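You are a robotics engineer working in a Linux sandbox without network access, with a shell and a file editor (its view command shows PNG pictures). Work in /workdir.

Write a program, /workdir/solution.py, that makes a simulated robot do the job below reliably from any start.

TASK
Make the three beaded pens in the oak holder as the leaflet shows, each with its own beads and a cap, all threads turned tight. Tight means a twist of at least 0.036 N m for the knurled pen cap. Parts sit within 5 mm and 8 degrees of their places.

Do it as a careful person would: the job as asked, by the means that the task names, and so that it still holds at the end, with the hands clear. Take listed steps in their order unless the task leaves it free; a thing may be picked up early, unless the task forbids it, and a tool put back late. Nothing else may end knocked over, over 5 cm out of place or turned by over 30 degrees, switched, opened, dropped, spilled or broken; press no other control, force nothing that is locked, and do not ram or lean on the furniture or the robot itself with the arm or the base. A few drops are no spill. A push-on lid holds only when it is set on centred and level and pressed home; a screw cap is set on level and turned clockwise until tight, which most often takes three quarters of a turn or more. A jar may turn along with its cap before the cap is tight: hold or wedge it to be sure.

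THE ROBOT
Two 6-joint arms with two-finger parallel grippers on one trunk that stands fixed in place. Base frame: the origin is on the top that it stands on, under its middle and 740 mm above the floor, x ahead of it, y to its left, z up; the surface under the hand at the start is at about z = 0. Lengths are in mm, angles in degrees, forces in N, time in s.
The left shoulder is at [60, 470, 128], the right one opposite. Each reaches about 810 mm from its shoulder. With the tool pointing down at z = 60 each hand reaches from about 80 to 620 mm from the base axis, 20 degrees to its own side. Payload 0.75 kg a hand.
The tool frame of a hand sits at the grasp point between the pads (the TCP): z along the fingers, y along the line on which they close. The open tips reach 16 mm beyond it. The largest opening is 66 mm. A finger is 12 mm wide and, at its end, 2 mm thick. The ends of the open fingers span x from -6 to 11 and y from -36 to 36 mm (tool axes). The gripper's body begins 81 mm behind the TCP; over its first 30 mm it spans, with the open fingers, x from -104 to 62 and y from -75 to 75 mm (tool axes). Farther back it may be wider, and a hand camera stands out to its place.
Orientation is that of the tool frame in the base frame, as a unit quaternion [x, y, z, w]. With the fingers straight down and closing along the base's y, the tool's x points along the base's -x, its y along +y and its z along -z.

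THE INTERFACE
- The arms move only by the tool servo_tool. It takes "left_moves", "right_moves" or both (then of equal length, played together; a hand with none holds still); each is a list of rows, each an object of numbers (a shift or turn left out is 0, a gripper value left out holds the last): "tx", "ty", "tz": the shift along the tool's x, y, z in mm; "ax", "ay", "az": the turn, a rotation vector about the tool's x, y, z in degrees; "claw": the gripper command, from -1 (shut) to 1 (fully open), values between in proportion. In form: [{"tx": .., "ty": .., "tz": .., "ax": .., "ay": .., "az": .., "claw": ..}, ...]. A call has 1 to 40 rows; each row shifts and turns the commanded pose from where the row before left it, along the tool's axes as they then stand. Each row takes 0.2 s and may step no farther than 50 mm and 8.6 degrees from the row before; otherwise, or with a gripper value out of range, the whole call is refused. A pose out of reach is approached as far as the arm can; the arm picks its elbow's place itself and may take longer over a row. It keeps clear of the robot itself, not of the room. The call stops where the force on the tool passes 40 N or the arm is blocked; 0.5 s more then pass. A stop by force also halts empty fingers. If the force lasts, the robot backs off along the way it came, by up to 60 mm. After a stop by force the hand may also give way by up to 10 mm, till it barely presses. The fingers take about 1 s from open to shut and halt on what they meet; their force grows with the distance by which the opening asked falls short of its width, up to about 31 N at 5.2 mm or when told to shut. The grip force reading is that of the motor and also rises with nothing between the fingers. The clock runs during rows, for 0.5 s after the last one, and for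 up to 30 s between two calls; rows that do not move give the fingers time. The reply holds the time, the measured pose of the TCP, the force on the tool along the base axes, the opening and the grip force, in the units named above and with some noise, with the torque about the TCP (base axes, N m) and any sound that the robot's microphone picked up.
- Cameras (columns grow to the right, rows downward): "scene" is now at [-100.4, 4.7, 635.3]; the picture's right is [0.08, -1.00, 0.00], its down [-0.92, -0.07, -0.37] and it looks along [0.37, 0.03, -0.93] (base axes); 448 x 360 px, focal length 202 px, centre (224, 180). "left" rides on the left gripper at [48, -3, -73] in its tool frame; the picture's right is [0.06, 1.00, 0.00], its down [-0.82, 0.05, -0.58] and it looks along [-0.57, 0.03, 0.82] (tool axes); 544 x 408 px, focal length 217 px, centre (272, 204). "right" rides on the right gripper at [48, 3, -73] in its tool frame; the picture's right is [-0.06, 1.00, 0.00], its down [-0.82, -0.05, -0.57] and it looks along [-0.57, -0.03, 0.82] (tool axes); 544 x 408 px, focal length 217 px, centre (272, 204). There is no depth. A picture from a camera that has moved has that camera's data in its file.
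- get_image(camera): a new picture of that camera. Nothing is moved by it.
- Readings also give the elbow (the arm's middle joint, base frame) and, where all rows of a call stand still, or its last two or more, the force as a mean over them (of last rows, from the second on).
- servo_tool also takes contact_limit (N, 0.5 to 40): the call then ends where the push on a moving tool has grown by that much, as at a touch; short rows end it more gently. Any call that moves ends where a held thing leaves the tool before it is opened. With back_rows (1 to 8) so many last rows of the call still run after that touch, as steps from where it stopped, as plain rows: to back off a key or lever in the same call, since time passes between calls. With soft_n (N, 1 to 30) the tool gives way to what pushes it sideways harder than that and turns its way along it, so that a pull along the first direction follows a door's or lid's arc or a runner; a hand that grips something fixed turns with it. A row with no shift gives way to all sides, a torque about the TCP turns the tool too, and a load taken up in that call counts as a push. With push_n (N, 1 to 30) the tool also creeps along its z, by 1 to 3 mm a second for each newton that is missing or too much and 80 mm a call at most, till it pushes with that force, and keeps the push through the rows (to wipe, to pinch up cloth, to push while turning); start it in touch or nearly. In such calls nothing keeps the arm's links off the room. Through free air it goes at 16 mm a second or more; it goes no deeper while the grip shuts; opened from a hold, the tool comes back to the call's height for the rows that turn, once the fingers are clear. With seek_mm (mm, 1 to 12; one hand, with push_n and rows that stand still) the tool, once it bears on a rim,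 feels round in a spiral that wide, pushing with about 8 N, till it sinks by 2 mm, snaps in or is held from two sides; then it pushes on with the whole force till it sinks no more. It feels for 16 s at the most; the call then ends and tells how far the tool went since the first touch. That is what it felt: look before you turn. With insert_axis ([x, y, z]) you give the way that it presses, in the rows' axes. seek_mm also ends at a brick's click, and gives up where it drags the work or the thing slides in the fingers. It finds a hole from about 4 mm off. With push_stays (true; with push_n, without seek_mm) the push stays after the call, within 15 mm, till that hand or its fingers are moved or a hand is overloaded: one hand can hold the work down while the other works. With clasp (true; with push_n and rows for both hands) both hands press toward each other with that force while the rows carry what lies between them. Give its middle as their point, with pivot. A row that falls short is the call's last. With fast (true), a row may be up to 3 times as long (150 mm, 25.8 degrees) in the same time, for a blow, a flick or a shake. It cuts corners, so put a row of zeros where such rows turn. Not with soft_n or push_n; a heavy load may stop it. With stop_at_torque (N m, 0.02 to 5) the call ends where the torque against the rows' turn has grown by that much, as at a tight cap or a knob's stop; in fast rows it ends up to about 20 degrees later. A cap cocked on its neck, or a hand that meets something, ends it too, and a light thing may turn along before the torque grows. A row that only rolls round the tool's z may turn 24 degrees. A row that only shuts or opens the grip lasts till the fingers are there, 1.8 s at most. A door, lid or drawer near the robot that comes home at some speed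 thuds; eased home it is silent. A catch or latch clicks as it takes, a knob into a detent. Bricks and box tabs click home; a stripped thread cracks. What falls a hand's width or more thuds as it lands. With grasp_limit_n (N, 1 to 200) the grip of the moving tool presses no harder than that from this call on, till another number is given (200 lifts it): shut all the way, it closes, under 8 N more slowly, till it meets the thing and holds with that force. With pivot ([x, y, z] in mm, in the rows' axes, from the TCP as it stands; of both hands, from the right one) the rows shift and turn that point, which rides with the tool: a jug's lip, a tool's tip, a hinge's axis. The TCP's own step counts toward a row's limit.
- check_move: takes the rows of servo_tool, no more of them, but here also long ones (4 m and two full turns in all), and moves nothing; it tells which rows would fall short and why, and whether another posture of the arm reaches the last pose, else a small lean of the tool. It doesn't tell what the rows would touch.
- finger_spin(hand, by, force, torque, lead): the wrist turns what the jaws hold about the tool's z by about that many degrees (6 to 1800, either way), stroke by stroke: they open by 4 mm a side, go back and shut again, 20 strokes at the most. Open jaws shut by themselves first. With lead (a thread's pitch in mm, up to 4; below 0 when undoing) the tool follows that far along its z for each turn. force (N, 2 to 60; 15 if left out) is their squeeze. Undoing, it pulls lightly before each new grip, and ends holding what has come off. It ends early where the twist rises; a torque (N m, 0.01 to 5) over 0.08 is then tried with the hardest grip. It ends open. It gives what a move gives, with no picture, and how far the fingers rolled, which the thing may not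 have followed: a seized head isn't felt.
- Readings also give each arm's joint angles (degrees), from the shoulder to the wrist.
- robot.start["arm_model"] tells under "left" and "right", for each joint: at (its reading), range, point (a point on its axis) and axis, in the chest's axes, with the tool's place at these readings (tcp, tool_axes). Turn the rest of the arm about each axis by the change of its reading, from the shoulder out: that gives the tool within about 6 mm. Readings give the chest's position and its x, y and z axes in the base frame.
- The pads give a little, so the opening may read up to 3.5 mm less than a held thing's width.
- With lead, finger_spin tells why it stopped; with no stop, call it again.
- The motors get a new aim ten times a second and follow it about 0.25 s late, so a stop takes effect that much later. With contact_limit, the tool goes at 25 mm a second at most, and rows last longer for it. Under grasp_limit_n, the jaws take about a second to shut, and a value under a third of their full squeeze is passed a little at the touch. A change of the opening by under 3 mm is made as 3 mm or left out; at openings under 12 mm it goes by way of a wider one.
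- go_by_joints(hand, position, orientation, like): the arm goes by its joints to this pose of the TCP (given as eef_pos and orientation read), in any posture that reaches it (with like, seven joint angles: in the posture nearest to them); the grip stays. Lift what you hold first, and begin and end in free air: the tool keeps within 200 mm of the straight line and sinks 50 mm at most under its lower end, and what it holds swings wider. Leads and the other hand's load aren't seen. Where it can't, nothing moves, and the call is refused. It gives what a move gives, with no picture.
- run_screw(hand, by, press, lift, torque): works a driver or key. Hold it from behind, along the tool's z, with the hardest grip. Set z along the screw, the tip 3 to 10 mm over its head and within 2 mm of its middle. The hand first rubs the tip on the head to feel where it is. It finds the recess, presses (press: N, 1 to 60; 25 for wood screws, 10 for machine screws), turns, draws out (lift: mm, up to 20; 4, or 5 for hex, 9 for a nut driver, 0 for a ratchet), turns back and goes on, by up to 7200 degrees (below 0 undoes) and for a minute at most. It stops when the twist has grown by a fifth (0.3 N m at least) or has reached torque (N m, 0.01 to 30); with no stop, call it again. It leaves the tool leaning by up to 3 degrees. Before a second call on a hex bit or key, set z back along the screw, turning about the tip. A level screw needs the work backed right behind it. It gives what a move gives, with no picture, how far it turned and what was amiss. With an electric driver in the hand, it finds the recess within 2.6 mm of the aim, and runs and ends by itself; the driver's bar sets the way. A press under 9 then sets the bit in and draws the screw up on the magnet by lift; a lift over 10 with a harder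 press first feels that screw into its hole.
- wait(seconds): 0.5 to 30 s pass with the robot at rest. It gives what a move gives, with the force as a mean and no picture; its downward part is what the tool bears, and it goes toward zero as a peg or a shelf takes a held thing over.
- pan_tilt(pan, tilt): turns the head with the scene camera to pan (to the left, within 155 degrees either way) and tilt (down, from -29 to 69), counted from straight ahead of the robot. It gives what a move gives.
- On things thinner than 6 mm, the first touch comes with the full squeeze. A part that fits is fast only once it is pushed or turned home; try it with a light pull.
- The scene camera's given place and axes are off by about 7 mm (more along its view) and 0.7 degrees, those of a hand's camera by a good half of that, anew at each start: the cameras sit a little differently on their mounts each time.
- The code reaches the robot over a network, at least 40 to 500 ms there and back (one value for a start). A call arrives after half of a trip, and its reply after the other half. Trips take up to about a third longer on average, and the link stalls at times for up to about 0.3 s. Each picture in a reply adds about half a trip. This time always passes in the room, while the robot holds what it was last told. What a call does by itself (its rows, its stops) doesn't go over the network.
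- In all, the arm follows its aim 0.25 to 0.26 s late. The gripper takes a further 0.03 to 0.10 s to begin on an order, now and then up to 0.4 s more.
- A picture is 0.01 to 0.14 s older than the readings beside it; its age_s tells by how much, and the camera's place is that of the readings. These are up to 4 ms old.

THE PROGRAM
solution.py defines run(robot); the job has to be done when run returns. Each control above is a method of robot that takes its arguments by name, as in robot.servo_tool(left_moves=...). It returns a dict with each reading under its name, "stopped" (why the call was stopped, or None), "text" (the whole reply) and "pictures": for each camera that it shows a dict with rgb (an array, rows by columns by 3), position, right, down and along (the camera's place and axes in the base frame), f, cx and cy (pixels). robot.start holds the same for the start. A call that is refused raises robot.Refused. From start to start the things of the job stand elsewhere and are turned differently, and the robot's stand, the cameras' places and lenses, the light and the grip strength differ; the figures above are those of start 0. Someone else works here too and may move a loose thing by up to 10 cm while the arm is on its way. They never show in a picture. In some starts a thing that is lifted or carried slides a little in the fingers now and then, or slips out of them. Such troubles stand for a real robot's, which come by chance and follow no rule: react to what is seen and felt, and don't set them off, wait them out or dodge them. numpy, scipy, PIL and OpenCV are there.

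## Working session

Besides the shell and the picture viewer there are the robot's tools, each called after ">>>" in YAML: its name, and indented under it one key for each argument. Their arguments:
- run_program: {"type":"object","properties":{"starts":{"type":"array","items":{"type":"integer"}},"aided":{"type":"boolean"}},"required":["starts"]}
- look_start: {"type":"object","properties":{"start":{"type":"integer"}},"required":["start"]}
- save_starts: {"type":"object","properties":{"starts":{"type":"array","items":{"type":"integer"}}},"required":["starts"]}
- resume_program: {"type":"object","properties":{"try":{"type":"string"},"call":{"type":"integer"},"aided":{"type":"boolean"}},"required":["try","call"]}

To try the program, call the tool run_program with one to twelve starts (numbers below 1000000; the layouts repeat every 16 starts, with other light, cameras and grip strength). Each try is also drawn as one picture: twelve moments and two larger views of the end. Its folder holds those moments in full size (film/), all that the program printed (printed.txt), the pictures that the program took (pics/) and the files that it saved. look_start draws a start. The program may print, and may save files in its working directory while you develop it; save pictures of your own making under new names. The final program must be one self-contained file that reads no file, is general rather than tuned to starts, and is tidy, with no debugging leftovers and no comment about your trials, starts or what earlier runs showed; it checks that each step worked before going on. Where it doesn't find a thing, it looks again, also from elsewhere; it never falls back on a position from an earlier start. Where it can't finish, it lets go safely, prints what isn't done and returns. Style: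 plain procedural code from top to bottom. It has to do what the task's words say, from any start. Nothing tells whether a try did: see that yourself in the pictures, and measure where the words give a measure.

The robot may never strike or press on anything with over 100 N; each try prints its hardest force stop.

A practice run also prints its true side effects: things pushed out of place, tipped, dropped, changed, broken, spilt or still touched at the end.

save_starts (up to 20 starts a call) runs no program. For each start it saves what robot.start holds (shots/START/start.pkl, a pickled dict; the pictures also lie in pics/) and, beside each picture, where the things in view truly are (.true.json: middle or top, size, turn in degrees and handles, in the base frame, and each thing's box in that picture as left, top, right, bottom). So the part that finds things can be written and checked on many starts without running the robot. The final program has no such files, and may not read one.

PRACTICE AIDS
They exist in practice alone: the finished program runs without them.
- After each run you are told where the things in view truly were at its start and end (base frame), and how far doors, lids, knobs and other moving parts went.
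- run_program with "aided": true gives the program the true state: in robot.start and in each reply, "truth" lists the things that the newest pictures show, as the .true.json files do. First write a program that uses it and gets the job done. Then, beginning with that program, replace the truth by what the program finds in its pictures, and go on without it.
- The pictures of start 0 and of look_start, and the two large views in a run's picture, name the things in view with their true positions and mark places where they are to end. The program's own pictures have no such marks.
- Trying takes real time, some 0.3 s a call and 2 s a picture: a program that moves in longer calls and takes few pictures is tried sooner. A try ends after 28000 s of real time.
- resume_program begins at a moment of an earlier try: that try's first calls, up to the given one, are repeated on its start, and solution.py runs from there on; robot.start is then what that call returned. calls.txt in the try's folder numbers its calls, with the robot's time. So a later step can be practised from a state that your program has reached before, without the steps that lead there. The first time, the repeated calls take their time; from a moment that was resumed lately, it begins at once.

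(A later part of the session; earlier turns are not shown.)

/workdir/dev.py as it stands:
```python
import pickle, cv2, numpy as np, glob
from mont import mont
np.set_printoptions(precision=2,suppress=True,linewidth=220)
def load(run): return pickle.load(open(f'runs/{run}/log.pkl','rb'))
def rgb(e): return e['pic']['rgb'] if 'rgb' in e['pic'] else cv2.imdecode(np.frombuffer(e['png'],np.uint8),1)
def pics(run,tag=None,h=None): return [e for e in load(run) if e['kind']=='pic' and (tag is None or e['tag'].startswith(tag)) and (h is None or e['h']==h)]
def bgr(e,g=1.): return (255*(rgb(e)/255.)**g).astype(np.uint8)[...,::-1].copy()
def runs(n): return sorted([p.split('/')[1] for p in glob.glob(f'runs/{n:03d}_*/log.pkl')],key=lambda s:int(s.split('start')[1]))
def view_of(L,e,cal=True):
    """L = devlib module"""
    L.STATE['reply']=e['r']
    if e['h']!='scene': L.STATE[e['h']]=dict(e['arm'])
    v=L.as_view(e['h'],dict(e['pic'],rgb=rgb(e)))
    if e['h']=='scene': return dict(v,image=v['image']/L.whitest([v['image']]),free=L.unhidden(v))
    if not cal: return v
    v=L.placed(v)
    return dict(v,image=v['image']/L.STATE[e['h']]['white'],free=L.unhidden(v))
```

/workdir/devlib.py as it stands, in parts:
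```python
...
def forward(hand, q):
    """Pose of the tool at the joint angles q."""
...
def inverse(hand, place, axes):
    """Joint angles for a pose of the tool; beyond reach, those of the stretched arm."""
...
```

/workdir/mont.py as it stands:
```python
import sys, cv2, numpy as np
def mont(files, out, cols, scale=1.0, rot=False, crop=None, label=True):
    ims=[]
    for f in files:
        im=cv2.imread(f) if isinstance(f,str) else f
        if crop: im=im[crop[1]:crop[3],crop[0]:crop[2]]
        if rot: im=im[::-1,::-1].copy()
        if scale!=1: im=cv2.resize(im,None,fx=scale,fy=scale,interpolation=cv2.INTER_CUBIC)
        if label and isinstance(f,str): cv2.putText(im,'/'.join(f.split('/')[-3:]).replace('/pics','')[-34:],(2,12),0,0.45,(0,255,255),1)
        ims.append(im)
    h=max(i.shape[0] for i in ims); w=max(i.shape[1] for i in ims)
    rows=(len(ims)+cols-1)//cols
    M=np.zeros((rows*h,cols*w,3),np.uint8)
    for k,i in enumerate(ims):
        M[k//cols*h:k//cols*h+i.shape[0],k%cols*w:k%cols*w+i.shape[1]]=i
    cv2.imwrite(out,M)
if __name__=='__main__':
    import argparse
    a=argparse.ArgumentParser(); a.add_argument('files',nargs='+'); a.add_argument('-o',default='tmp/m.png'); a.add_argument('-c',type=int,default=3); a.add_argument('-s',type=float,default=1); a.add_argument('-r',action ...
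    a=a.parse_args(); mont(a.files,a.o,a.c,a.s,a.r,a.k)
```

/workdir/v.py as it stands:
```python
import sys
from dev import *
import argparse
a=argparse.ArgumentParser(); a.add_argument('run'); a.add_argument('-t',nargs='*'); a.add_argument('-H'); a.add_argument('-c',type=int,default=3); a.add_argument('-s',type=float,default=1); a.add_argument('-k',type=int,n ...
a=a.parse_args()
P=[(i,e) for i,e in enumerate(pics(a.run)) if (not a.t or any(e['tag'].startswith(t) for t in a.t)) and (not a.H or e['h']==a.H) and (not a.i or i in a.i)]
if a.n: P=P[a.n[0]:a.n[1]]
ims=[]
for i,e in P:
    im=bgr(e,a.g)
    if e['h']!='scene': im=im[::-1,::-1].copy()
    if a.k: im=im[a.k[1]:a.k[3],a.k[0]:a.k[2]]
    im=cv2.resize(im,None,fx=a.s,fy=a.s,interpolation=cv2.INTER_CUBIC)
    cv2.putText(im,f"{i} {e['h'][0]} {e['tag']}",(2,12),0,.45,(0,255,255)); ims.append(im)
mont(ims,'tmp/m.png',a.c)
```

View /workdir/tmp/m.png

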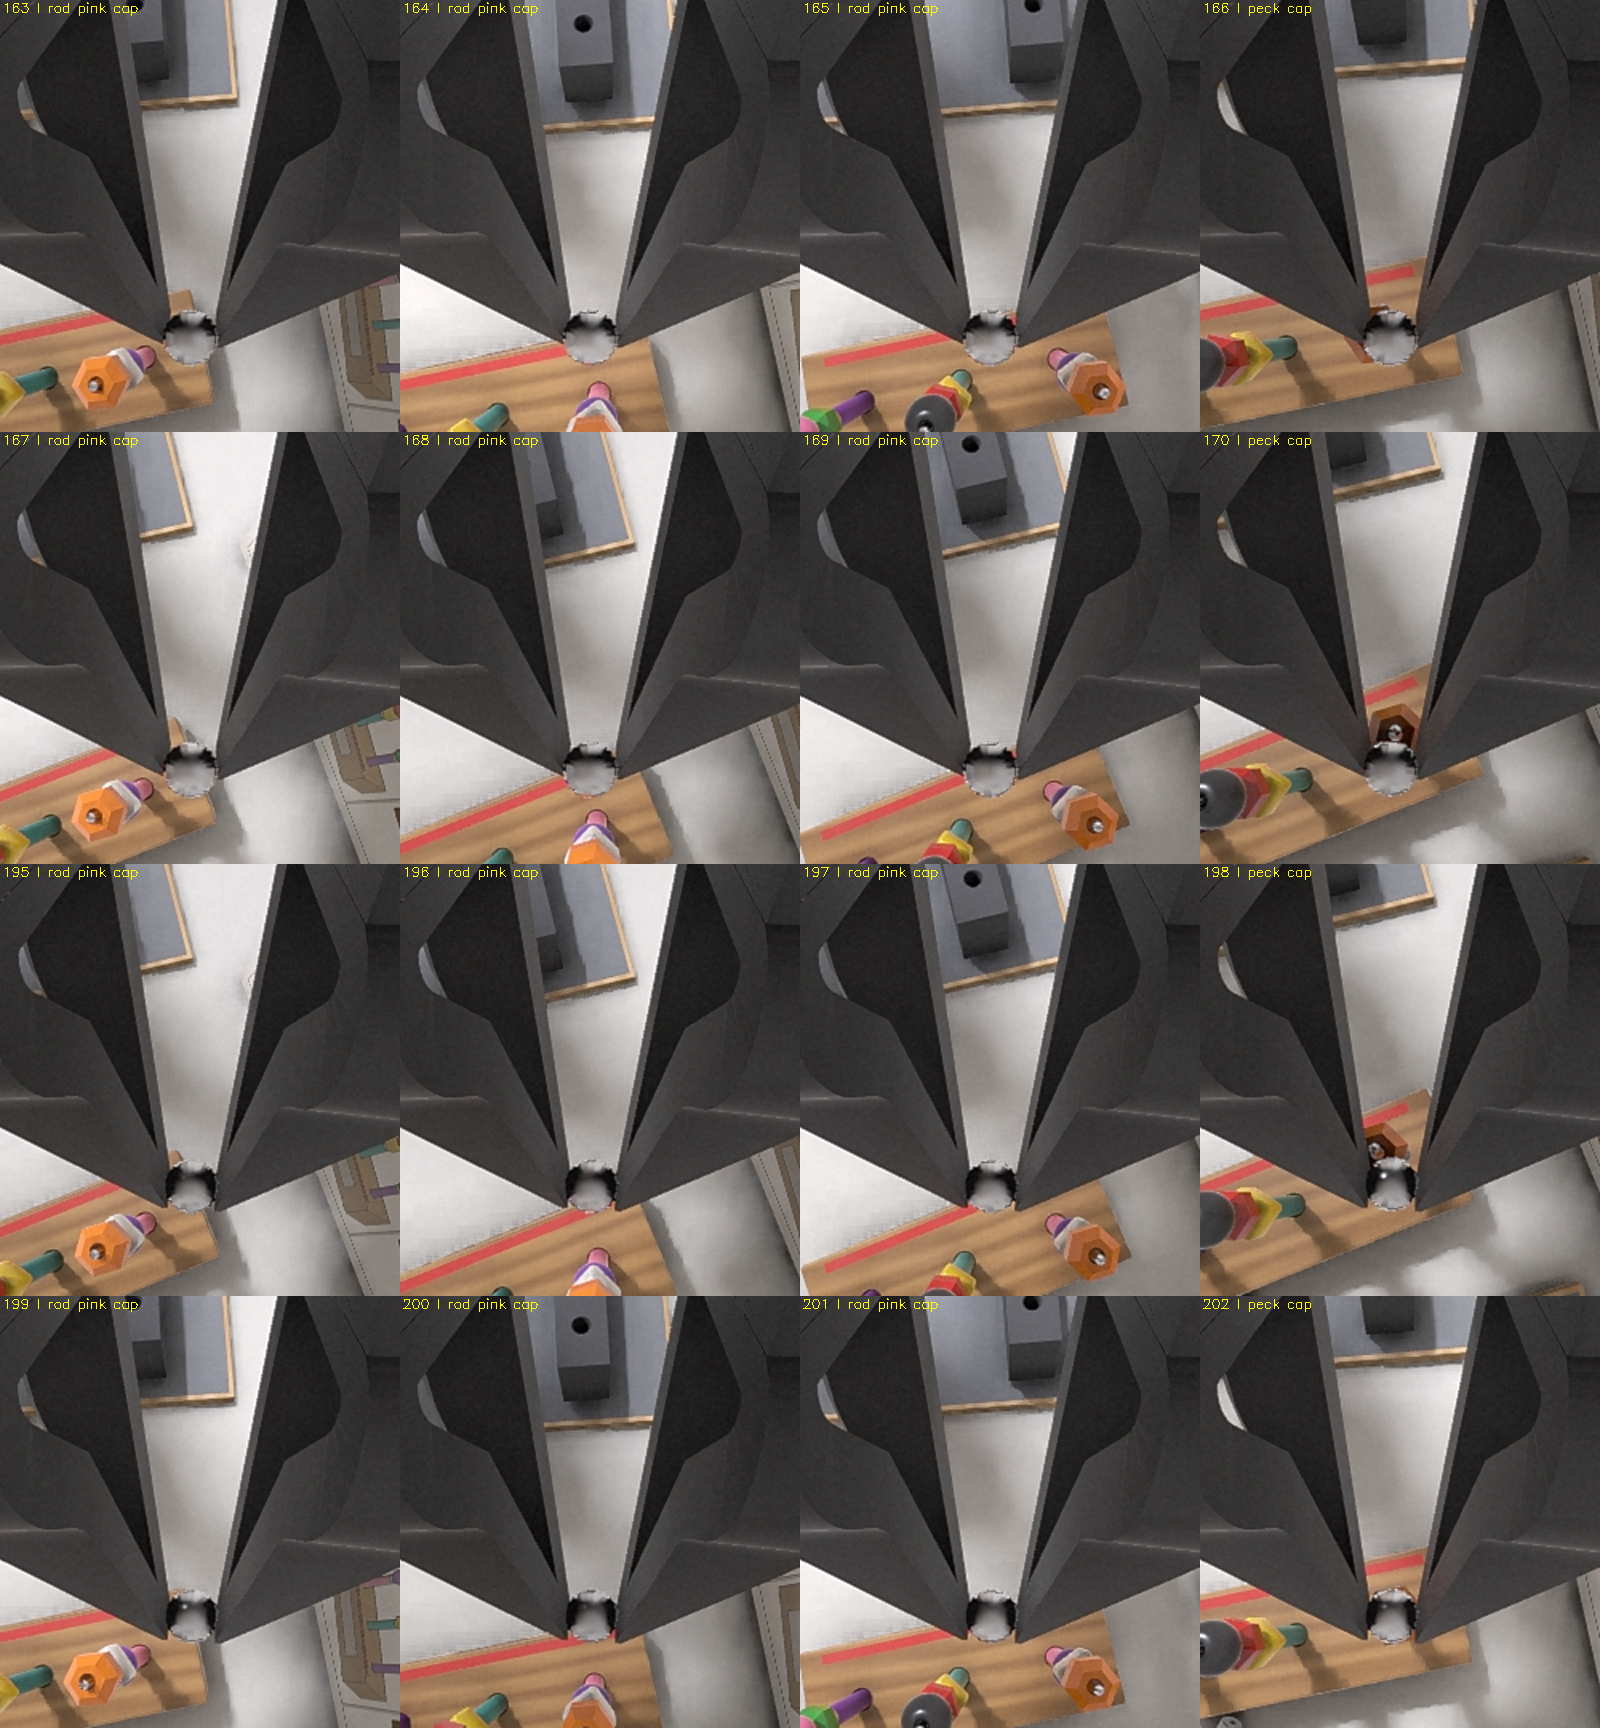

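```bash
cd /workdir && awk '$1>895 && $1<925' runs/030_start1/out.txt | grep -v "peaks\|found \|rod terms" | cut -c1-230 | head -20; echo ...; awk '$1>1108' runs/030_start1/out.txt | grep -v "peaks\|found \|rod terms" | cut -c1-330 | head -60
```

```text
 902.6 examine cap [177.5  299.65   6.8 ] clear 0.91 colour 0.98 [ 0.63 -0.13  0.77] 0.18 [-0.99 -0.14  0.  ] ('err', array([-3.03, -2.17, -0.2 ]), 90)
 902.6 rival 0.61 0.95
 909.7 hover [-0.2  0.3  0. ] 1.26 1.0 grip [ 3.57  7.8  38.  ]
 916.1    text: stopped in row 6 (left hand): the force on the tool passed its limit at 40 N (the readings are from after the stop); the commanded pose is now the measured one
 916.1 TROUBLE the left arm was stopped: stopped in row 6 (left hand): the force on the tool passed its limit at 40 N (the readings are from after the stop); the commanded pose is now the measured one
 924.2 THREADED cap 0.44 0.46 [  3.   -4.7 146. ] ('err', array([ 136.65, -337.35,  139.  ]), 90)
...
1108.1 THREADED cap 0.85 0.96 [  1.2  -3.3 146. ] ('err', array([ 0.96, -1.55, -2.  ]), 1)
1110.7 find holder [-0.15  0.04  0.  ] 73.0
1110.7 plan right lean 8.0 yaw -120.0 11 left [ 83.18  57.24  49.56 -64.98  94.29 118.26]
1129.1 arrive 2 [-0.3  -0.24  1.14]
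1138.2 cap [ -1.8   1.6 146. ] 0.94 0.91 ('err', array([-1.19,  0.39, -3.  ]), 1)
1148.2 arrive 2 [ 0.82 -0.21 -0.64]
1154.8 stroke 100 spot [ 1.36  0.66 13.21] [ 4.15 -0.49 11.2 ] 12.8 9.6 [([311.0, -34.0, 76.0], -173.0, 1), ([310.0, -33.0, 152.0], -28.0, 1), ([347.0, 15.0, 23.0], 55.0, 0)] 0.13 -0.04
1163.0 arrive 1 [0.76 0.65 0.19]
1169.7 stroke 200 spot [ 2.41  1.15 11.36] [ 5.01 -0.94 10.43] 13.0 9.6 [([311.0, -34.0, 78.0], -173.0, 1), ([311.0, -33.0, 152.0], -127.0, 1), ([347.0, 15.0, 23.0], 55.0, 0)] 0.14 0.04
1182.0 arrive 3 [-0.41  0.11 -1.15]
1188.7 stroke 300 spot [ 1.16  1.25 11.83] [ 2.73 -0.94 11.26] 12.8 9.6 [([312.0, -34.0, 78.0], -173.0, 1), ([311.0, -33.0, 151.0], 132.0, 1), ([347.0, 15.0, 23.0], 55.0, 0)] 0.12 0.1
1198.9 arrive 2 [ 0.2  -0.4   0.25]
1205.5 stroke 400 spot [ 2.03  1.35 11.68] [ 3.37 -1.52 11.23] 12.8 9.6 [([312.0, -34.0, 78.0], -173.0, 1), ([311.0, -33.0, 152.0], 32.0, 1), ([347.0, 15.0, 23.0], 55.0, 0)] 0.12 0.06
1215.7 arrive 2 [ 0.19  0.3  -0.08]
1222.3 stroke 500 spot [ 2.23  1.93 12.25] [ 3.95 -2.02 11.29] 13.0 9.6 [([312.0, -34.0, 79.0], -172.0, 1), ([312.0, -32.0, 152.0], -68.0, 1), ([347.0, 15.0, 23.0], 55.0, 0)] 0.13 0.04
1232.5 arrive 2 [0.36 0.83 0.04]
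1239.3 stroke 600 spot [ 2.96  2.55 12.52] [ 4.02 -2.69 11.72] 13.0 9.6 [([313.0, -33.0, 79.0], -172.0, 1), ([313.0, -32.0, 152.0], -168.0, 1), ([347.0, 15.0, 23.0], 55.0, 0)] 0.09 0.14
1249.4 arrive 2 [-0.73 -0.66 -0.02]
1256.2 stroke 700 spot [ 1.12  2.63 12.24] [ 2.25 -2.87 11.63] 13.0 9.6 [([313.0, -33.0, 79.0], -172.0, 1), ([313.0, -32.0, 152.0], 92.0, 2), ([347.0, 15.0, 23.0], 55.0, 0)] 0.11 0.13
1270.3 arrive 4 [ 0.51 -0.12 -2.5 ]
1276.9 stroke 800 spot [ 2.29  3.03 10.98] [ 3.69 -3.24 10.65] 12.6 9.6 [([313.0, -33.0, 79.0], -172.0, 2), ([314.0, -31.0, 152.0], -8.0, 2), ([347.0, 15.0, 23.0], 55.0, 0)] 0.12 0.07
1287.0 arrive 2 [-1.09 -0.1  -1.81]
1293.6 stroke 900 spot [ 2.06  3.33 11.58] [ 2.85 -3.34 11.54] 13.0 9.6 [([313.0, -33.0, 79.0], -171.0, 2), ([314.0, -31.0, 152.0], -109.0, 2), ([347.0, 15.0, 23.0], 55.0, 0)] 0.14 0.11
1306.0 arrive 3 [-0.38  0.39 -1.32]
1312.6 stroke 1000 spot [ 2.89  3.67 11.99] [ 3.32 -3.72 12.2 ] 13.0 9.6 [([314.0, -33.0, 80.0], -171.0, 2), ([315.0, -31.0, 152.0], 153.0, 2), ([347.0, 15.0, 23.0], 55.0, 0)] 0.1 0.15
1323.1 arrive 2 [ 0.01 -0.4   0.58]
1329.8 stroke 1100 spot [ 1.67  3.98 12.9 ] [ 2.45 -3.54 12.88] 13.2 9.6 [([314.0, -33.0, 80.0], -170.0, 2), ([315.0, -31.0, 152.0], 53.0, 2), ([347.0, 15.0, 23.0], 55.0, 0)] 0.15 0.08
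1340.0 arrive 2 [-0.74 -0.36 -0.54]
1346.7 stroke 1200 spot [ 1.81  3.86 12.16] [ 1.02 -3.7  11.79] 12.6 9.6 [([314.0, -33.0, 80.0], -170.0, 2), ([315.0, -31.0, 152.0], -47.0, 2), ([347.0, 15.0, 23.0], 55.0, 0)] 0.17 0.02
1356.8 arrive 2 [-0.13 -0.75  0.61]
1363.4 stroke 1300 spot [ 1.53  3.69 14.87] [ 5.02 -3.02 14.76] 13.0 9.6 [([314.0, -33.0, 80.0], 168.0, 2), ([315.0, -31.0, 152.0], -127.0, 2), ([347.0, 15.0, 23.0], 56.0, 0)] 0.32 -0.13
1373.6 arrive 2 [ 0.18 -1.08  0.55]
1380.2 stroke 1400 spot [ 1.76  2.65 13.83] [ 4.11 -2.86 13.76] 13.0 9.6 [([314.0, -33.0, 80.0], 117.0, 2), ([314.0, -31.0, 152.0], 179.0, 2), ([347.0, 15.0, 23.0], 55.0, 0)] 0.28 -0.27
1390.4    text: right hand out of reach, approached as far as the arm can: row 1 (row 1: the arm is stretched; short by 12.0 mm and 1.0 degrees)
1391.3 Traceback (most recent call last):
  File "solution.py", line 1582, in run
    try: run_(robot)
         ~~~~^^^^^^^
  File "solution.py", line 1575, in run
    tighten(colour)
    ~~~~~~~^^^^^^^^
  File "solution.py", line 1478, in tighten
    park(hand)
    ~~~~^^^^^^
  File "solution.py", line 349, in park
    travel(hand, joints_for(hand, SHOULDER[hand] + [270, -35 * SIDE[hand], 140], grip_axes(180)), width)
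    ~~~~~~^^^^^^^^^^^^^^^^^^^^^^^^^^^^^^^^^^^^^^^^^^^^^^^^^^^^^^^^^^^^^^^^^^^^^^^^^^^^^^^^^^^^^^^^^^^^^^
  File "solution.py", line 321, in travel
    drive(hand, max(routes)[2], width)
    ~~~~~^^^^^^^^^^^^^^^^^^^^^^^^^^^^^
  File "solution.py", line 194, in drive
    follow(hand, aims, width)
    ~~~~~~^^^^^^^^^^^^^^^^^^^
  File "solution.py", line 179, in follow
    raise Trouble('the %s arm fell short of its aim' % hand)
<run_path>.Trouble: the right arm fell short of its aim
1391.3 real 931.62 cpu 41.84 pics 224 moves 511
```

```bash
cd /workdir && python v.py 030_start1 -t "stroke" -c 4 -g .8 -s .7; ls runs/030_start1/ runs/030_start1/film
```

```text
runs/030_start1/:
calls.txt
film
film.png
log.pkl
out.txt
pics
printed.txt
solution.py

runs/030_start1/film:
00_0s.png
01_37s.png
02_94s.png
03_144s.png
04_218s.png
05_345s.png
06_477s.png
07_732s.png
08_857s.png
09_1012s.png
10_1247s.png
11_1391s.png
```

View /workdir/tmp/m.png

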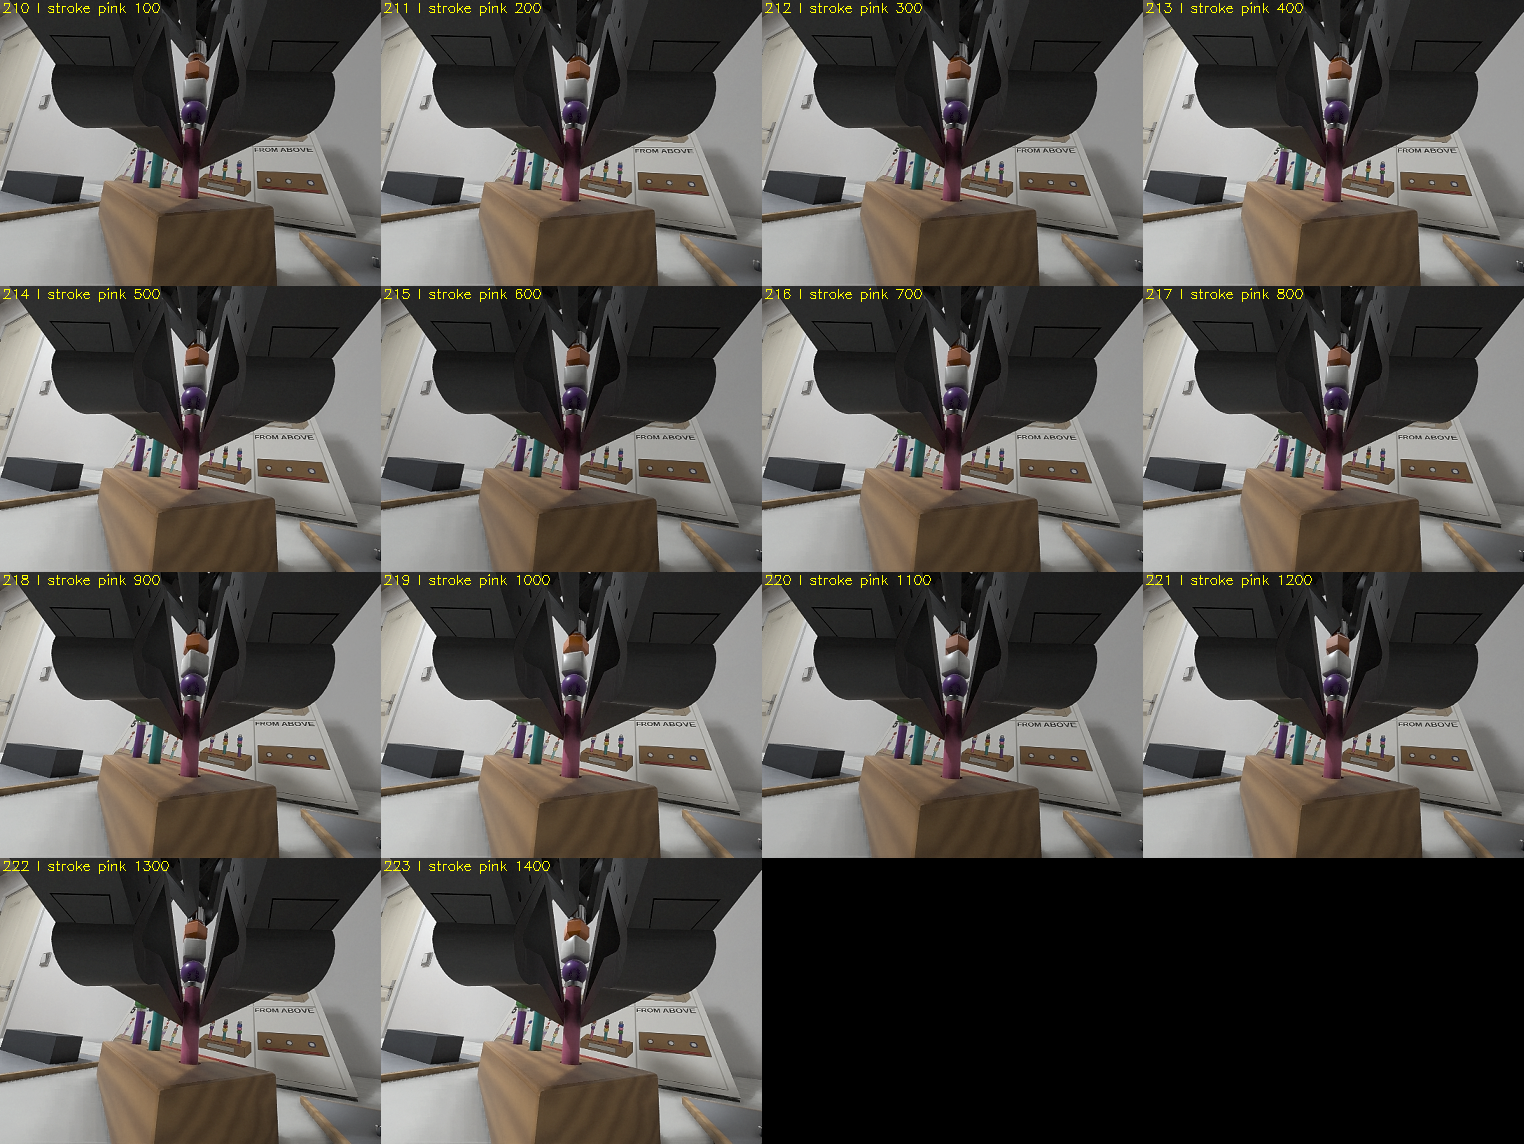

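```bash
cd /workdir && cat > t14.py <<'E'
import sys
from dev import *
import devlib as L
run,t0,t1=sys.argv[1],float(sys.argv[2]),float(sys.argv[3])
for e in load(run):
    if e['kind']=='move' and t0<=e['r']['time_s']<=t1:
        h=e['h']; r=e['r']
        q=L.inverse(h,np.array(r[h+'_eef_pos']),L.Rotation.from_quat(r[h+'_orientation']).as_matrix())
        print(r['time_s'],h[0],'aim',e['aim'],'q',q,'pos',np.array(r[h+'_eef_pos']),'aimpos',L.forward(h,e['aim'])[0],'F',np.array(r[h+'_ft_force']),r[h+'_opening'], 'STOP' if r['stopped'] else '')
E
python t14.py 030_start1 903 920; echo; python t14.py 030_start1 1378 1395; echo; grep -n "TROUBLE" runs/030_start4/out.txt | cut -c1-100; grep -B6 -m1 TROUBLE runs/030_start4/out.txt | cut -c1-200
```

```text
909.7 l aim [ 94.76 -10.23 152.57 -46.75  56.51 -37.74] q [ 94.6  -10.25 152.56 -46.56  56.68 -37.66] pos [167.7 295.5  39.3] aimpos [167.31 294.47  39.21] F [ 0.4 -1.4  3.6] 31.6 
912.0 l aim [ 94.26  -4.13 154.04 -50.92  51.35 -30.71] q [ 94.42  -5.01 153.64 -51.08  52.32 -32.27] pos [169.8 292.5  19.8] aimpos [168.58 295.4   14.51] F [-4.1  1.  23. ] 31.6 
913.9 l aim [ 94.38  -3.24 154.44 -50.68  50.51 -29.26] q [ 94.81  -4.95 153.78 -52.96  51.91 -30.13] pos [170.8 288.2  20.7] aimpos [166.62 298.34   9.45] F [ 0.1 -1.3 34.4] 30.4 
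916.1 l aim [ 94.24  -2.83 154.57 -49.62  50.3  -29.6 ] q [ 94.95  -5.19 153.36 -51.03  52.97 -31.46] pos [169.1 290.9  22. ] aimpos [165.07 301.92   6.62] F [ 1.4 -2.3 -1.7] 31.4 STOP

1380.2 r aim [57.69 28.19 60.31  3.87 88.32 98.3 ] q [57.81 31.62 57.57  3.83 90.48 97.37] pos [320.1 -31.7 156.7] aimpos [318.79 -35.45 172.73] F [ 8.2 11.7  3.5] 13.0 
1381.7 r aim [57.57 30.07 57.73  3.92 90.04 97.4 ] q [57.79 32.07 55.85  4.13 91.46 97.43] pos [320.8 -29.1 161.8] aimpos [321.72 -32.59 169.66] F [ -8.7 -13.5  -3.9] 32.0 
1386.5 r aim [ 61.7   39.97  41.07  -4.3  105.21   1.23] q [ 61.66  42.97  37.12  -4.05 107.56   1.13] pos [317.4 -21.2 160.5] aimpos [316.03 -25.01 167.83] F [ -9.3 -15.6  -5.7] 32.0 
1388.0 r aim [ 61.41  41.29  37.28  -3.96 107.12   1.16] q [ 61.65  44.29  33.56  -3.73 109.29   0.72] pos [318.1 -17.5 165.9] aimpos [319.05 -22.19 174.69] F [ -9.3 -15.7  -5.8] 32.0 
1389.4 r aim [ 61.41  42.6   28.28  -3.61 112.4    0.83] q [ 61.65  48.04  19.37  -3.47 117.14   0.13] pos [318.4 -13.8 200.1] aimpos [318.67 -19.78 207.19] F [ -6.  -11.6  -3.8] 32.0 
1390.4 r aim [  8.51 -17.69 100.69  -4.34  95.51   9.15] q [ 60.81  50.18  13.58  -3.46 120.56   0.03] pos [324.  -18.7 207.5] aimpos [ 328.2  -445.11  269.24] F [-4.  -5.9 -0.9] 32.0 

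200: 926.5 TROUBLE the right arm was stopped: stopped in row 6 (right hand): the force on the tool p
228:1067.9 TROUBLE the right arm was stopped: stopped in row 6 (right hand): the force on the tool p
256:1208.6 TROUBLE the right arm was stopped: stopped in row 6 (right hand): the force on the tool p
284:1356.5 TROUBLE the right hand does not get to its place
312:1497.7 TROUBLE the right arm was stopped: stopped in row 6 (right hand): the force on the tool p
340:1639.9 TROUBLE the right arm was stopped: stopped in row 6 (right hand): the force on the tool p
 880.6 peck black yaw 10.0 lean 28.71 aside 0.0 sunk 16.28 height 148.35 below rim 0.0
 880.6      truth [('teal pen blank', [380.0, 21.0, 74.0], -4.0, 0)] ('err', array([-0.45,  0.19, -0.07]), 171)
 888.9 THREADED black 1.16 0.92 [  0.5   0.7 130. ] ('err', array([0.5 , 0.53, 0.  ]), 180)
 896.6 examine blue [ 471.7  -345.95    6.6 ] clear 1.03 colour 1.0 [0. 0. 1.] 0.59 [0. 0. 1.] ('err', array([-0.7,  0.3, -1.4]), 0)
 898.6 hover [0.  0.9 0. ] 0.99 1.0 grip [  0.  357.6  29. ]
 926.5    text: stopped in row 6 (right hand): the force on the tool passed its limit at 40 N (the readings are from after the stop); the commanded pose is now the measured one
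 926.5 TROUBLE the right arm was stopped: stopped in row 6 (right hand): the force on the tool passed its limit at 40 N (the readings are from after the stop); the commanded pose is now the measured o
```

```bash
cd /workdir && cat > t15.py <<'E'
import sys
from dev import *
import devlib as L
run,h0,t0,t1,step=sys.argv[1],sys.argv[2],float(sys.argv[3]),float(sys.argv[4]),int(sys.argv[5])
k=0
for e in load(run):
    if e['kind']=='move' and t0<=e['r']['time_s']<=t1 and e['h'][0]==h0:
        k+=1
        if k%step: continue
        h=e['h']; r=e['r']
        q=L.inverse(h,np.array(r[h+'_eef_pos']),L.Rotation.from_quat(r[h+'_orientation']).as_matrix())
        print(r['time_s'],'q',q.round(1),'lead',e['aim']-q,'pos',np.array(r[h+'_eef_pos']),'d',L.forward(h,e['aim'])[0]-r[h+'_eef_pos'],r[h+'_opening'], np.array(r[h+'_joint angles'])[[0,1,3]])
E
python t15.py 030_start1 r 780 1395 5; python t14.py 030_start4 897 927 | cut -c1-220 | awk 'NR%2==0'
```

```text
788.1 q [ 37.4  21.4 100.7  30.8  53.3  90.8] lead [-0.05 -2.08 -0.25 -0.23 -0.42  0.31] pos [ 365.5 -133.1   45.4] d [ 5.15  2.21 17.35] 16.6 [ 37.4  21.5 100.7]
801.9 q [ 54.7  25.2  71.5  14.9  60.6 138.4] lead [-0.23 -0.67  0.5  -0.13 -0.63 -0.15] pos [346.1  11.3 160. ] d [ 2.29 -1.73  3.96] 16.6 [54.7 25.4 71.3]
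810.6 q [ 54.6  26.4  72.   15.2  60.4 138.1] lead [-0.05 -0.8   0.05 -0.02 -0.61  0.13] pos [345.9  10.3 145.4] d [1.53 0.78 8.19] 16.6 [54.5 26.5 71.9]
818.3 q [ 53.7  19.6  79.3  19.5  62.7 126.4] lead [-0.23 -1.93  0.68  0.2  -0.5  -0.42] pos [319.  -17.5 164.3] d [ 0.11 -2.78 13.8 ] 31.6 [53.7 19.7 79.2]
838.5 q [ 42.6   9.8 119.1 -41.9  42.9 -91.7] lead [ 0.41 -0.61 -0.07 -0.86 -0.27  1.34] pos [ 411.6 -269.7   54.5] d [1.32 3.7  5.6 ] 65.6 [ 42.6   9.9 119. ]
850.0 q [ 44.9  29.   90.8 -34.6  82.6 -46.1] lead [ 0.03 -2.05 -0.19 -0.21 -0.05 -0.05] pos [ 422.5 -267.8   58.1] d [ 2.87  2.27 15.32] 15.2 [44.9 29.1 90.7]
865.7 q [  67.1   35.3   58.   -28.    58.2 -135.7] lead [-0.18 -1.29  1.34 -0.85 -1.04  0.1 ] pos [374.3  68.2 165. ] d [ 2.18 -3.04  7.38] 15.2 [67.1 35.3 58. ]
874.8 q [  67.1   35.6   59.   -28.4   57.5 -135.6] lead [ 0.   -0.88  0.01 -0.28 -0.19  0.17] pos [374.2  67.7 156.5] d [ 0.5  -0.12 10.14] 15.2 [67.1 35.8 58.7]
882.5 q [  70.3   40.5   42.4  -22.8   73.7 -138.5] lead [ 0.23 -1.54  1.14 -0.33 -0.84  0.65] pos [337.4  84.9 186.1] d [-2.13 -0.69 10.6 ] 32.0 [70.3 40.7 42.1]
962.5 q [49.3 16.7 74.3  4.2 97.  49.4] lead [-0.53 -0.85 -0.4   0.14 -0.29 -0.19] pos [ 320.3 -145.3  195.2] d [ 3.52 -1.08  8.04] 66.0 [49.3 16.8 74.3]
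986.1 q [ 17.8 -12.8 110.7  -1.2  93.2  17.5] lead [-0.24 -1.56  0.65  0.45 -0.53  0.18] pos [ 300.1 -397.3  196.4] d [-2.82 -0.32  3.46] 66.0 [ 17.8 -12.7 110.6]
1138.2 q [47.  39.4 45.4 25.1 96.5 90.4] lead [ 0.14 -1.11 -0.21  0.06 -0.51  0.02] pos [359.1 -25.2 167.6] d [-0.28  1.97 11.45] 32.0 [47.1 39.4 45.4]
1154.8 q [57.9 30.8 59.5  3.8 89.1 97.6] lead [-0.15 -2.55  0.88  0.11 -0.93  0.71] pos [318.3 -33.5 154.2] d [ 0.13 -1.63 17.98] 12.8 [57.9 30.9 59.4]
1169.7 q [57.8 30.7 59.8  3.8 88.8 97.9] lead [-0.14 -2.53  1.05  0.09 -0.99  0.32] pos [319.1 -33.7 153.3] d [-0.07 -1.91 16.89] 13.0 [57.8 30.8 59.8]
1182.0 q [ 61.7  40.8  41.9  -4.2 105.    1.5] lead [-0.46 -2.71  1.03 -0.16 -0.64  0.41] pos [315.1 -25.8 155.8] d [ 2.91 -4.4  19.04] 32.0 [61.7 41.  41.7]
1196.9 q [ 61.7  42.2  39.7  -4.2 106.3   1.2] lead [-0.51 -3.37  2.17  0.08 -1.36  0.29] pos [316.4 -23.8 154.6] d [ 2.3  -5.02 19.23] 31.8 [61.7 42.3 39.6]
1211.8 q [ 61.6  41.5  40.1  -3.9 106.    1.3] lead [ 0.14 -1.57  0.93 -0.45 -0.8  -0.11] pos [316.1 -24.3 158.4] d [-0.07 -0.71  9.43] 31.8 [61.5 41.7 39.9]
1223.8 q [58.  31.  58.8  3.9 89.5 98. ] lead [-0.3  -1.48  0.41 -0.04 -0.66 -0.16] pos [318.3 -31.6 156.2] d [ 2.45 -1.44 10.98] 32.0 [57.9 31.1 58.6]
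1239.3 q [57.9 31.  59.   3.8 89.1 97.6] lead [-0.27 -2.84  1.63  0.04 -1.03  0.56] pos [319.6 -31.8 154.7] d [-0.04 -4.29 16.55] 13.0 [57.8 31.1 59. ]
1251.0 q [ 61.4  41.2  40.9  -4.2 106.    1.3] lead [ 0.03 -2.36  1.58  0.24 -1.6  -0.02] pos [317.4 -27.8 157.8] d [-0.94  0.3  12.88] 12.8 [61.4 41.2 41. ]
1266.4 q [ 61.8  40.5  43.8  -4.2 103.9   1.4] lead [-0.58 -3.34  2.26 -0.17 -1.26  0.5 ] pos [313.9 -27.1 149.8] d [ 3.12 -6.36 18.36] 32.0 [61.8 40.8 43.3]
1278.4 q [57.9 31.4 57.8  3.9 89.8 97.7] lead [-0.24 -1.54  0.91  0.03 -0.85 -0.12] pos [320.  -29.9 157.7] d [ 1.26 -1.93  8.95] 31.6 [57.9 31.5 57.7]
1293.6 q [58.  31.2 58.6  3.8 89.2 97.6] lead [-0.28 -3.02  2.09  0.04 -1.32  0.63] pos [319.1 -30.5 154.7] d [-0.31 -4.91 15.75] 13.0 [58.  31.4 58.5]
1306.0 q [ 61.7  41.2  41.4  -4.1 105.4   1.3] lead [-0.46 -4.12  3.69 -0.38 -2.19  0.72] pos [315.1 -25.5 155.6] d [ 2.29 -7.36 18.25] 32.0 [61.7 41.1 41.6]
1321.1 q [ 61.7  42.9  38.3  -4.1 106.9   1. ] lead [-0.5  -4.09  3.64 -0.09 -1.99  0.57] pos [317.  -21.7 155.3] d [ 1.7  -7.12 18.53] 32.0 [61.7 42.9 38.3]
1336.2 q [ 61.6  42.7  37.8  -3.8 107.1   1.2] lead [ 0.09 -2.75  3.32 -0.46 -1.85  0.01] pos [317.2 -21.1 159.5] d [-1.17 -3.91  8.33] 32.0 [61.6 42.9 37.6]
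1348.2 q [58.  31.8 56.7  4.4 90.6 97.6] lead [-0.22 -1.86  1.68 -0.15 -1.58 -0.04] pos [318.2 -27.6 160.3] d [ 1.45 -2.35  7.78] 31.6 [58.  31.8 56.7]
1363.4 q [57.6 31.4 57.7  4.  90.3 97.1] lead [ 0.08 -3.24  2.36 -0.12 -1.79  1.26] pos [321.  -32.3 157.5] d [-2.28 -3.11 16.3 ] 13.0 [57.6 31.6 57.6]
1375.1 q [ 61.4  41.6  39.8  -4.3 106.7   1.2] lead [-0.05 -2.66  2.3   0.16 -1.98  0.13] pos [317.8 -27.  159.3] d [-0.45 -0.91 11.99] 12.8 [61.4 41.8 39.7]
1389.4 q [ 61.6  48.   19.4  -3.5 117.1   0.1] lead [-0.24 -5.45  8.91 -0.14 -4.74  0.7 ] pos [318.4 -13.8 200.1] d [ 0.27 -5.98  7.09] 32.0 [61.7 48.2 19.1]
900.8 r aim [  21.68   11.72  123.69  -33.68   23.69 -123.96] q [  21.8    11.69  123.5   -33.82   23.14 -124.21] pos [ 460.9 -356.8   20.3] aimpos [ 458.6  -359.5    18.52] F [-1.1  1.  11.9] 31.5 
904.6 r aim [  21.72   12.66  124.23  -33.55   23.86 -123.71] q [  21.95   11.51  123.66  -34.38   23.7  -122.99] pos [ 459.3 -358.    20.6] aimpos [ 452.88 -361.62    8.94] F [-5.2 -1.1 20.3] 31.2 
908.5 r aim [  21.67   13.1   124.38  -33.37   23.68 -124.02] q [  22.18   11.4   123.83  -34.26   23.53 -123.4 ] pos [ 458.2 -356.2   20.6] aimpos [ 451.34 -362.07    5.16] F [-11.8  -3.8  27.8] 31.2 
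912.4 r aim [  21.61   13.35  124.51  -33.31   23.63 -124.06] q [  21.98   11.76  123.36  -33.98   23.16 -123.67] pos [ 461.4 -355.4   20.6] aimpos [ 450.15 -362.8     2.78] F [-9.1 -1.5 28.7] 31.2 
916.3 r aim [  21.58   13.5   124.64  -33.28   23.65 -124.07] q [  21.76   11.34  123.98  -33.68   23.09 -124.35] pos [ 458.5 -357.8   20.3] aimpos [ 448.97 -363.49    1.07] F [-9.5 -0.7 29.7] 31.2 
920.1 r aim [  21.53   13.91  124.83  -33.22   23.63 -124.12] q [  21.96   11.39  123.76  -33.2    23.68 -124.35] pos [ 457.8 -357.    20.3] aimpos [ 446.94 -364.53   -2.67] F [-10.6  -1.2  30.6] 31.2 
924.2 r aim [  21.53   14.24  124.93  -33.31   23.66 -123.96] q [  22.01   11.58  123.66  -34.64   23.35 -122.62] pos [ 460.  -356.9   20.5] aimpos [ 445.59 -365.24   -5.42] F [-12.1  -1.6  34.6] 31.2 
```

```bash
cd /workdir && python v.py 030_start4 -t "top blue" "hover blue" -c 4 -g .8 -k 120 100 430 408 -s 1.2 -n 0 4 && cp tmp/m.png tmp/m1.png && python v.py 030_start1 -t "top cap" "hover cap" -c 4 -g .8 -k 120 100 430 408 -s 1.2 -n 0 4 && cp tmp/m.png tmp/m2.png && python v.py 030_start3 -t "top cap" "hover cap" -c 4 -g .8 -k 120 100 430 408 -s 1.2 -n 4 8 && python -c "
import cv2,numpy as np
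cv2.imwrite('tmp/m.png',np.vstack([cv2.imread('tmp/%s.png'%n) for n in ('m1','m2','m')]))"; sed -n '700,706p' runs/030_start1/calls.txt | cut -c1-400; python t15.py 030_start13 l 1280 1600 12 | cut -c1-170
```

```text
700 1272.0 s get_image
701 1276.9 s servo_tool
702 1278.4 s servo_tool
703 1283.2 s servo_tool
704 1285.1 s servo_tool
705 1287.0 s servo_tool
706 1288.5 s servo_tool
1327.7 q [50.8 20.8 75.   7.1 81.4 88.6] lead [-0.31 -2.1   0.73  0.2  -0.64  0.38] pos [338.9  89.8 158.5] d [ 0.29  2.68 13.43] 32.1 [50.8 20.9 75. ]
1356.9 q [51.  20.7 74.9  6.9 81.8 89.1] lead [-0.5  -1.54  0.96  0.02 -0.82 -0.46] pos [337.6  89.9 160. ] d [2.08 3.84 7.64] 31.9 [51.  20.9 74.7]
1391.2 q [50.8 21.1 74.5  7.1 81.9 88.8] lead [-0.38 -2.46  1.32  0.18 -1.1   0.27] pos [338.9  88.7 158.6] d [ 0.29  3.78 13.33] 32.1 [50.8 21.2 74.6]
1419.9 q [50.9 20.7 75.3  7.  81.3 89. ] lead [-0.08 -1.22  0.02  0.19 -0.5  -0.27] pos [337.6  90.2 157.3] d [ 0.65 -0.69 10.09] 12.9 [50.9 20.8 75.3]
1454.5 q [50.9 21.2 75.1  7.  81.6 89. ] lead [-0.45 -2.47  1.4  -0.14 -1.11 -0.46] pos [337.6  90.  154.7] d [ 1.37  4.99 12.77] 31.9 [50.9 21.3 75. ]
1483.1 q [50.9 20.9 75.3  7.  81.6 89.1] lead [-0.04 -1.19 -0.04  0.14 -0.37 -0.21] pos [337.5  91.  156.5] d [ 0.35 -0.7  10.08] 13.0 [50.8 20.9 75.2]
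1518.1 q [50.9 21.2 74.4  7.  81.7 89.2] lead [-0.47 -1.66  1.4   0.12 -0.9  -0.75] pos [339.2  87.6 158.2] d [0.76 4.7  6.26] 32.1 [50.9 21.4 74.3]
1547.2 q [51.  21.2 74.6  6.9 81.9 89.3] lead [-0.42 -2.73  2.18 -0.12 -1.54 -0.23] pos [338.3  89.1 157.3] d [ 0.04  6.19 10.76] 32.1 [51.  21.3 74.6]
1578.5 q [55.1 28.8 62.  -1.4 94.5 -6.3] lead [-0.09 -1.77  1.2  -0.11 -1.09  0.09] pos [337.8  80.1 158.7] d [0.1  1.93 8.5 ] 32.1 [55.1 28.9 61.9]
```

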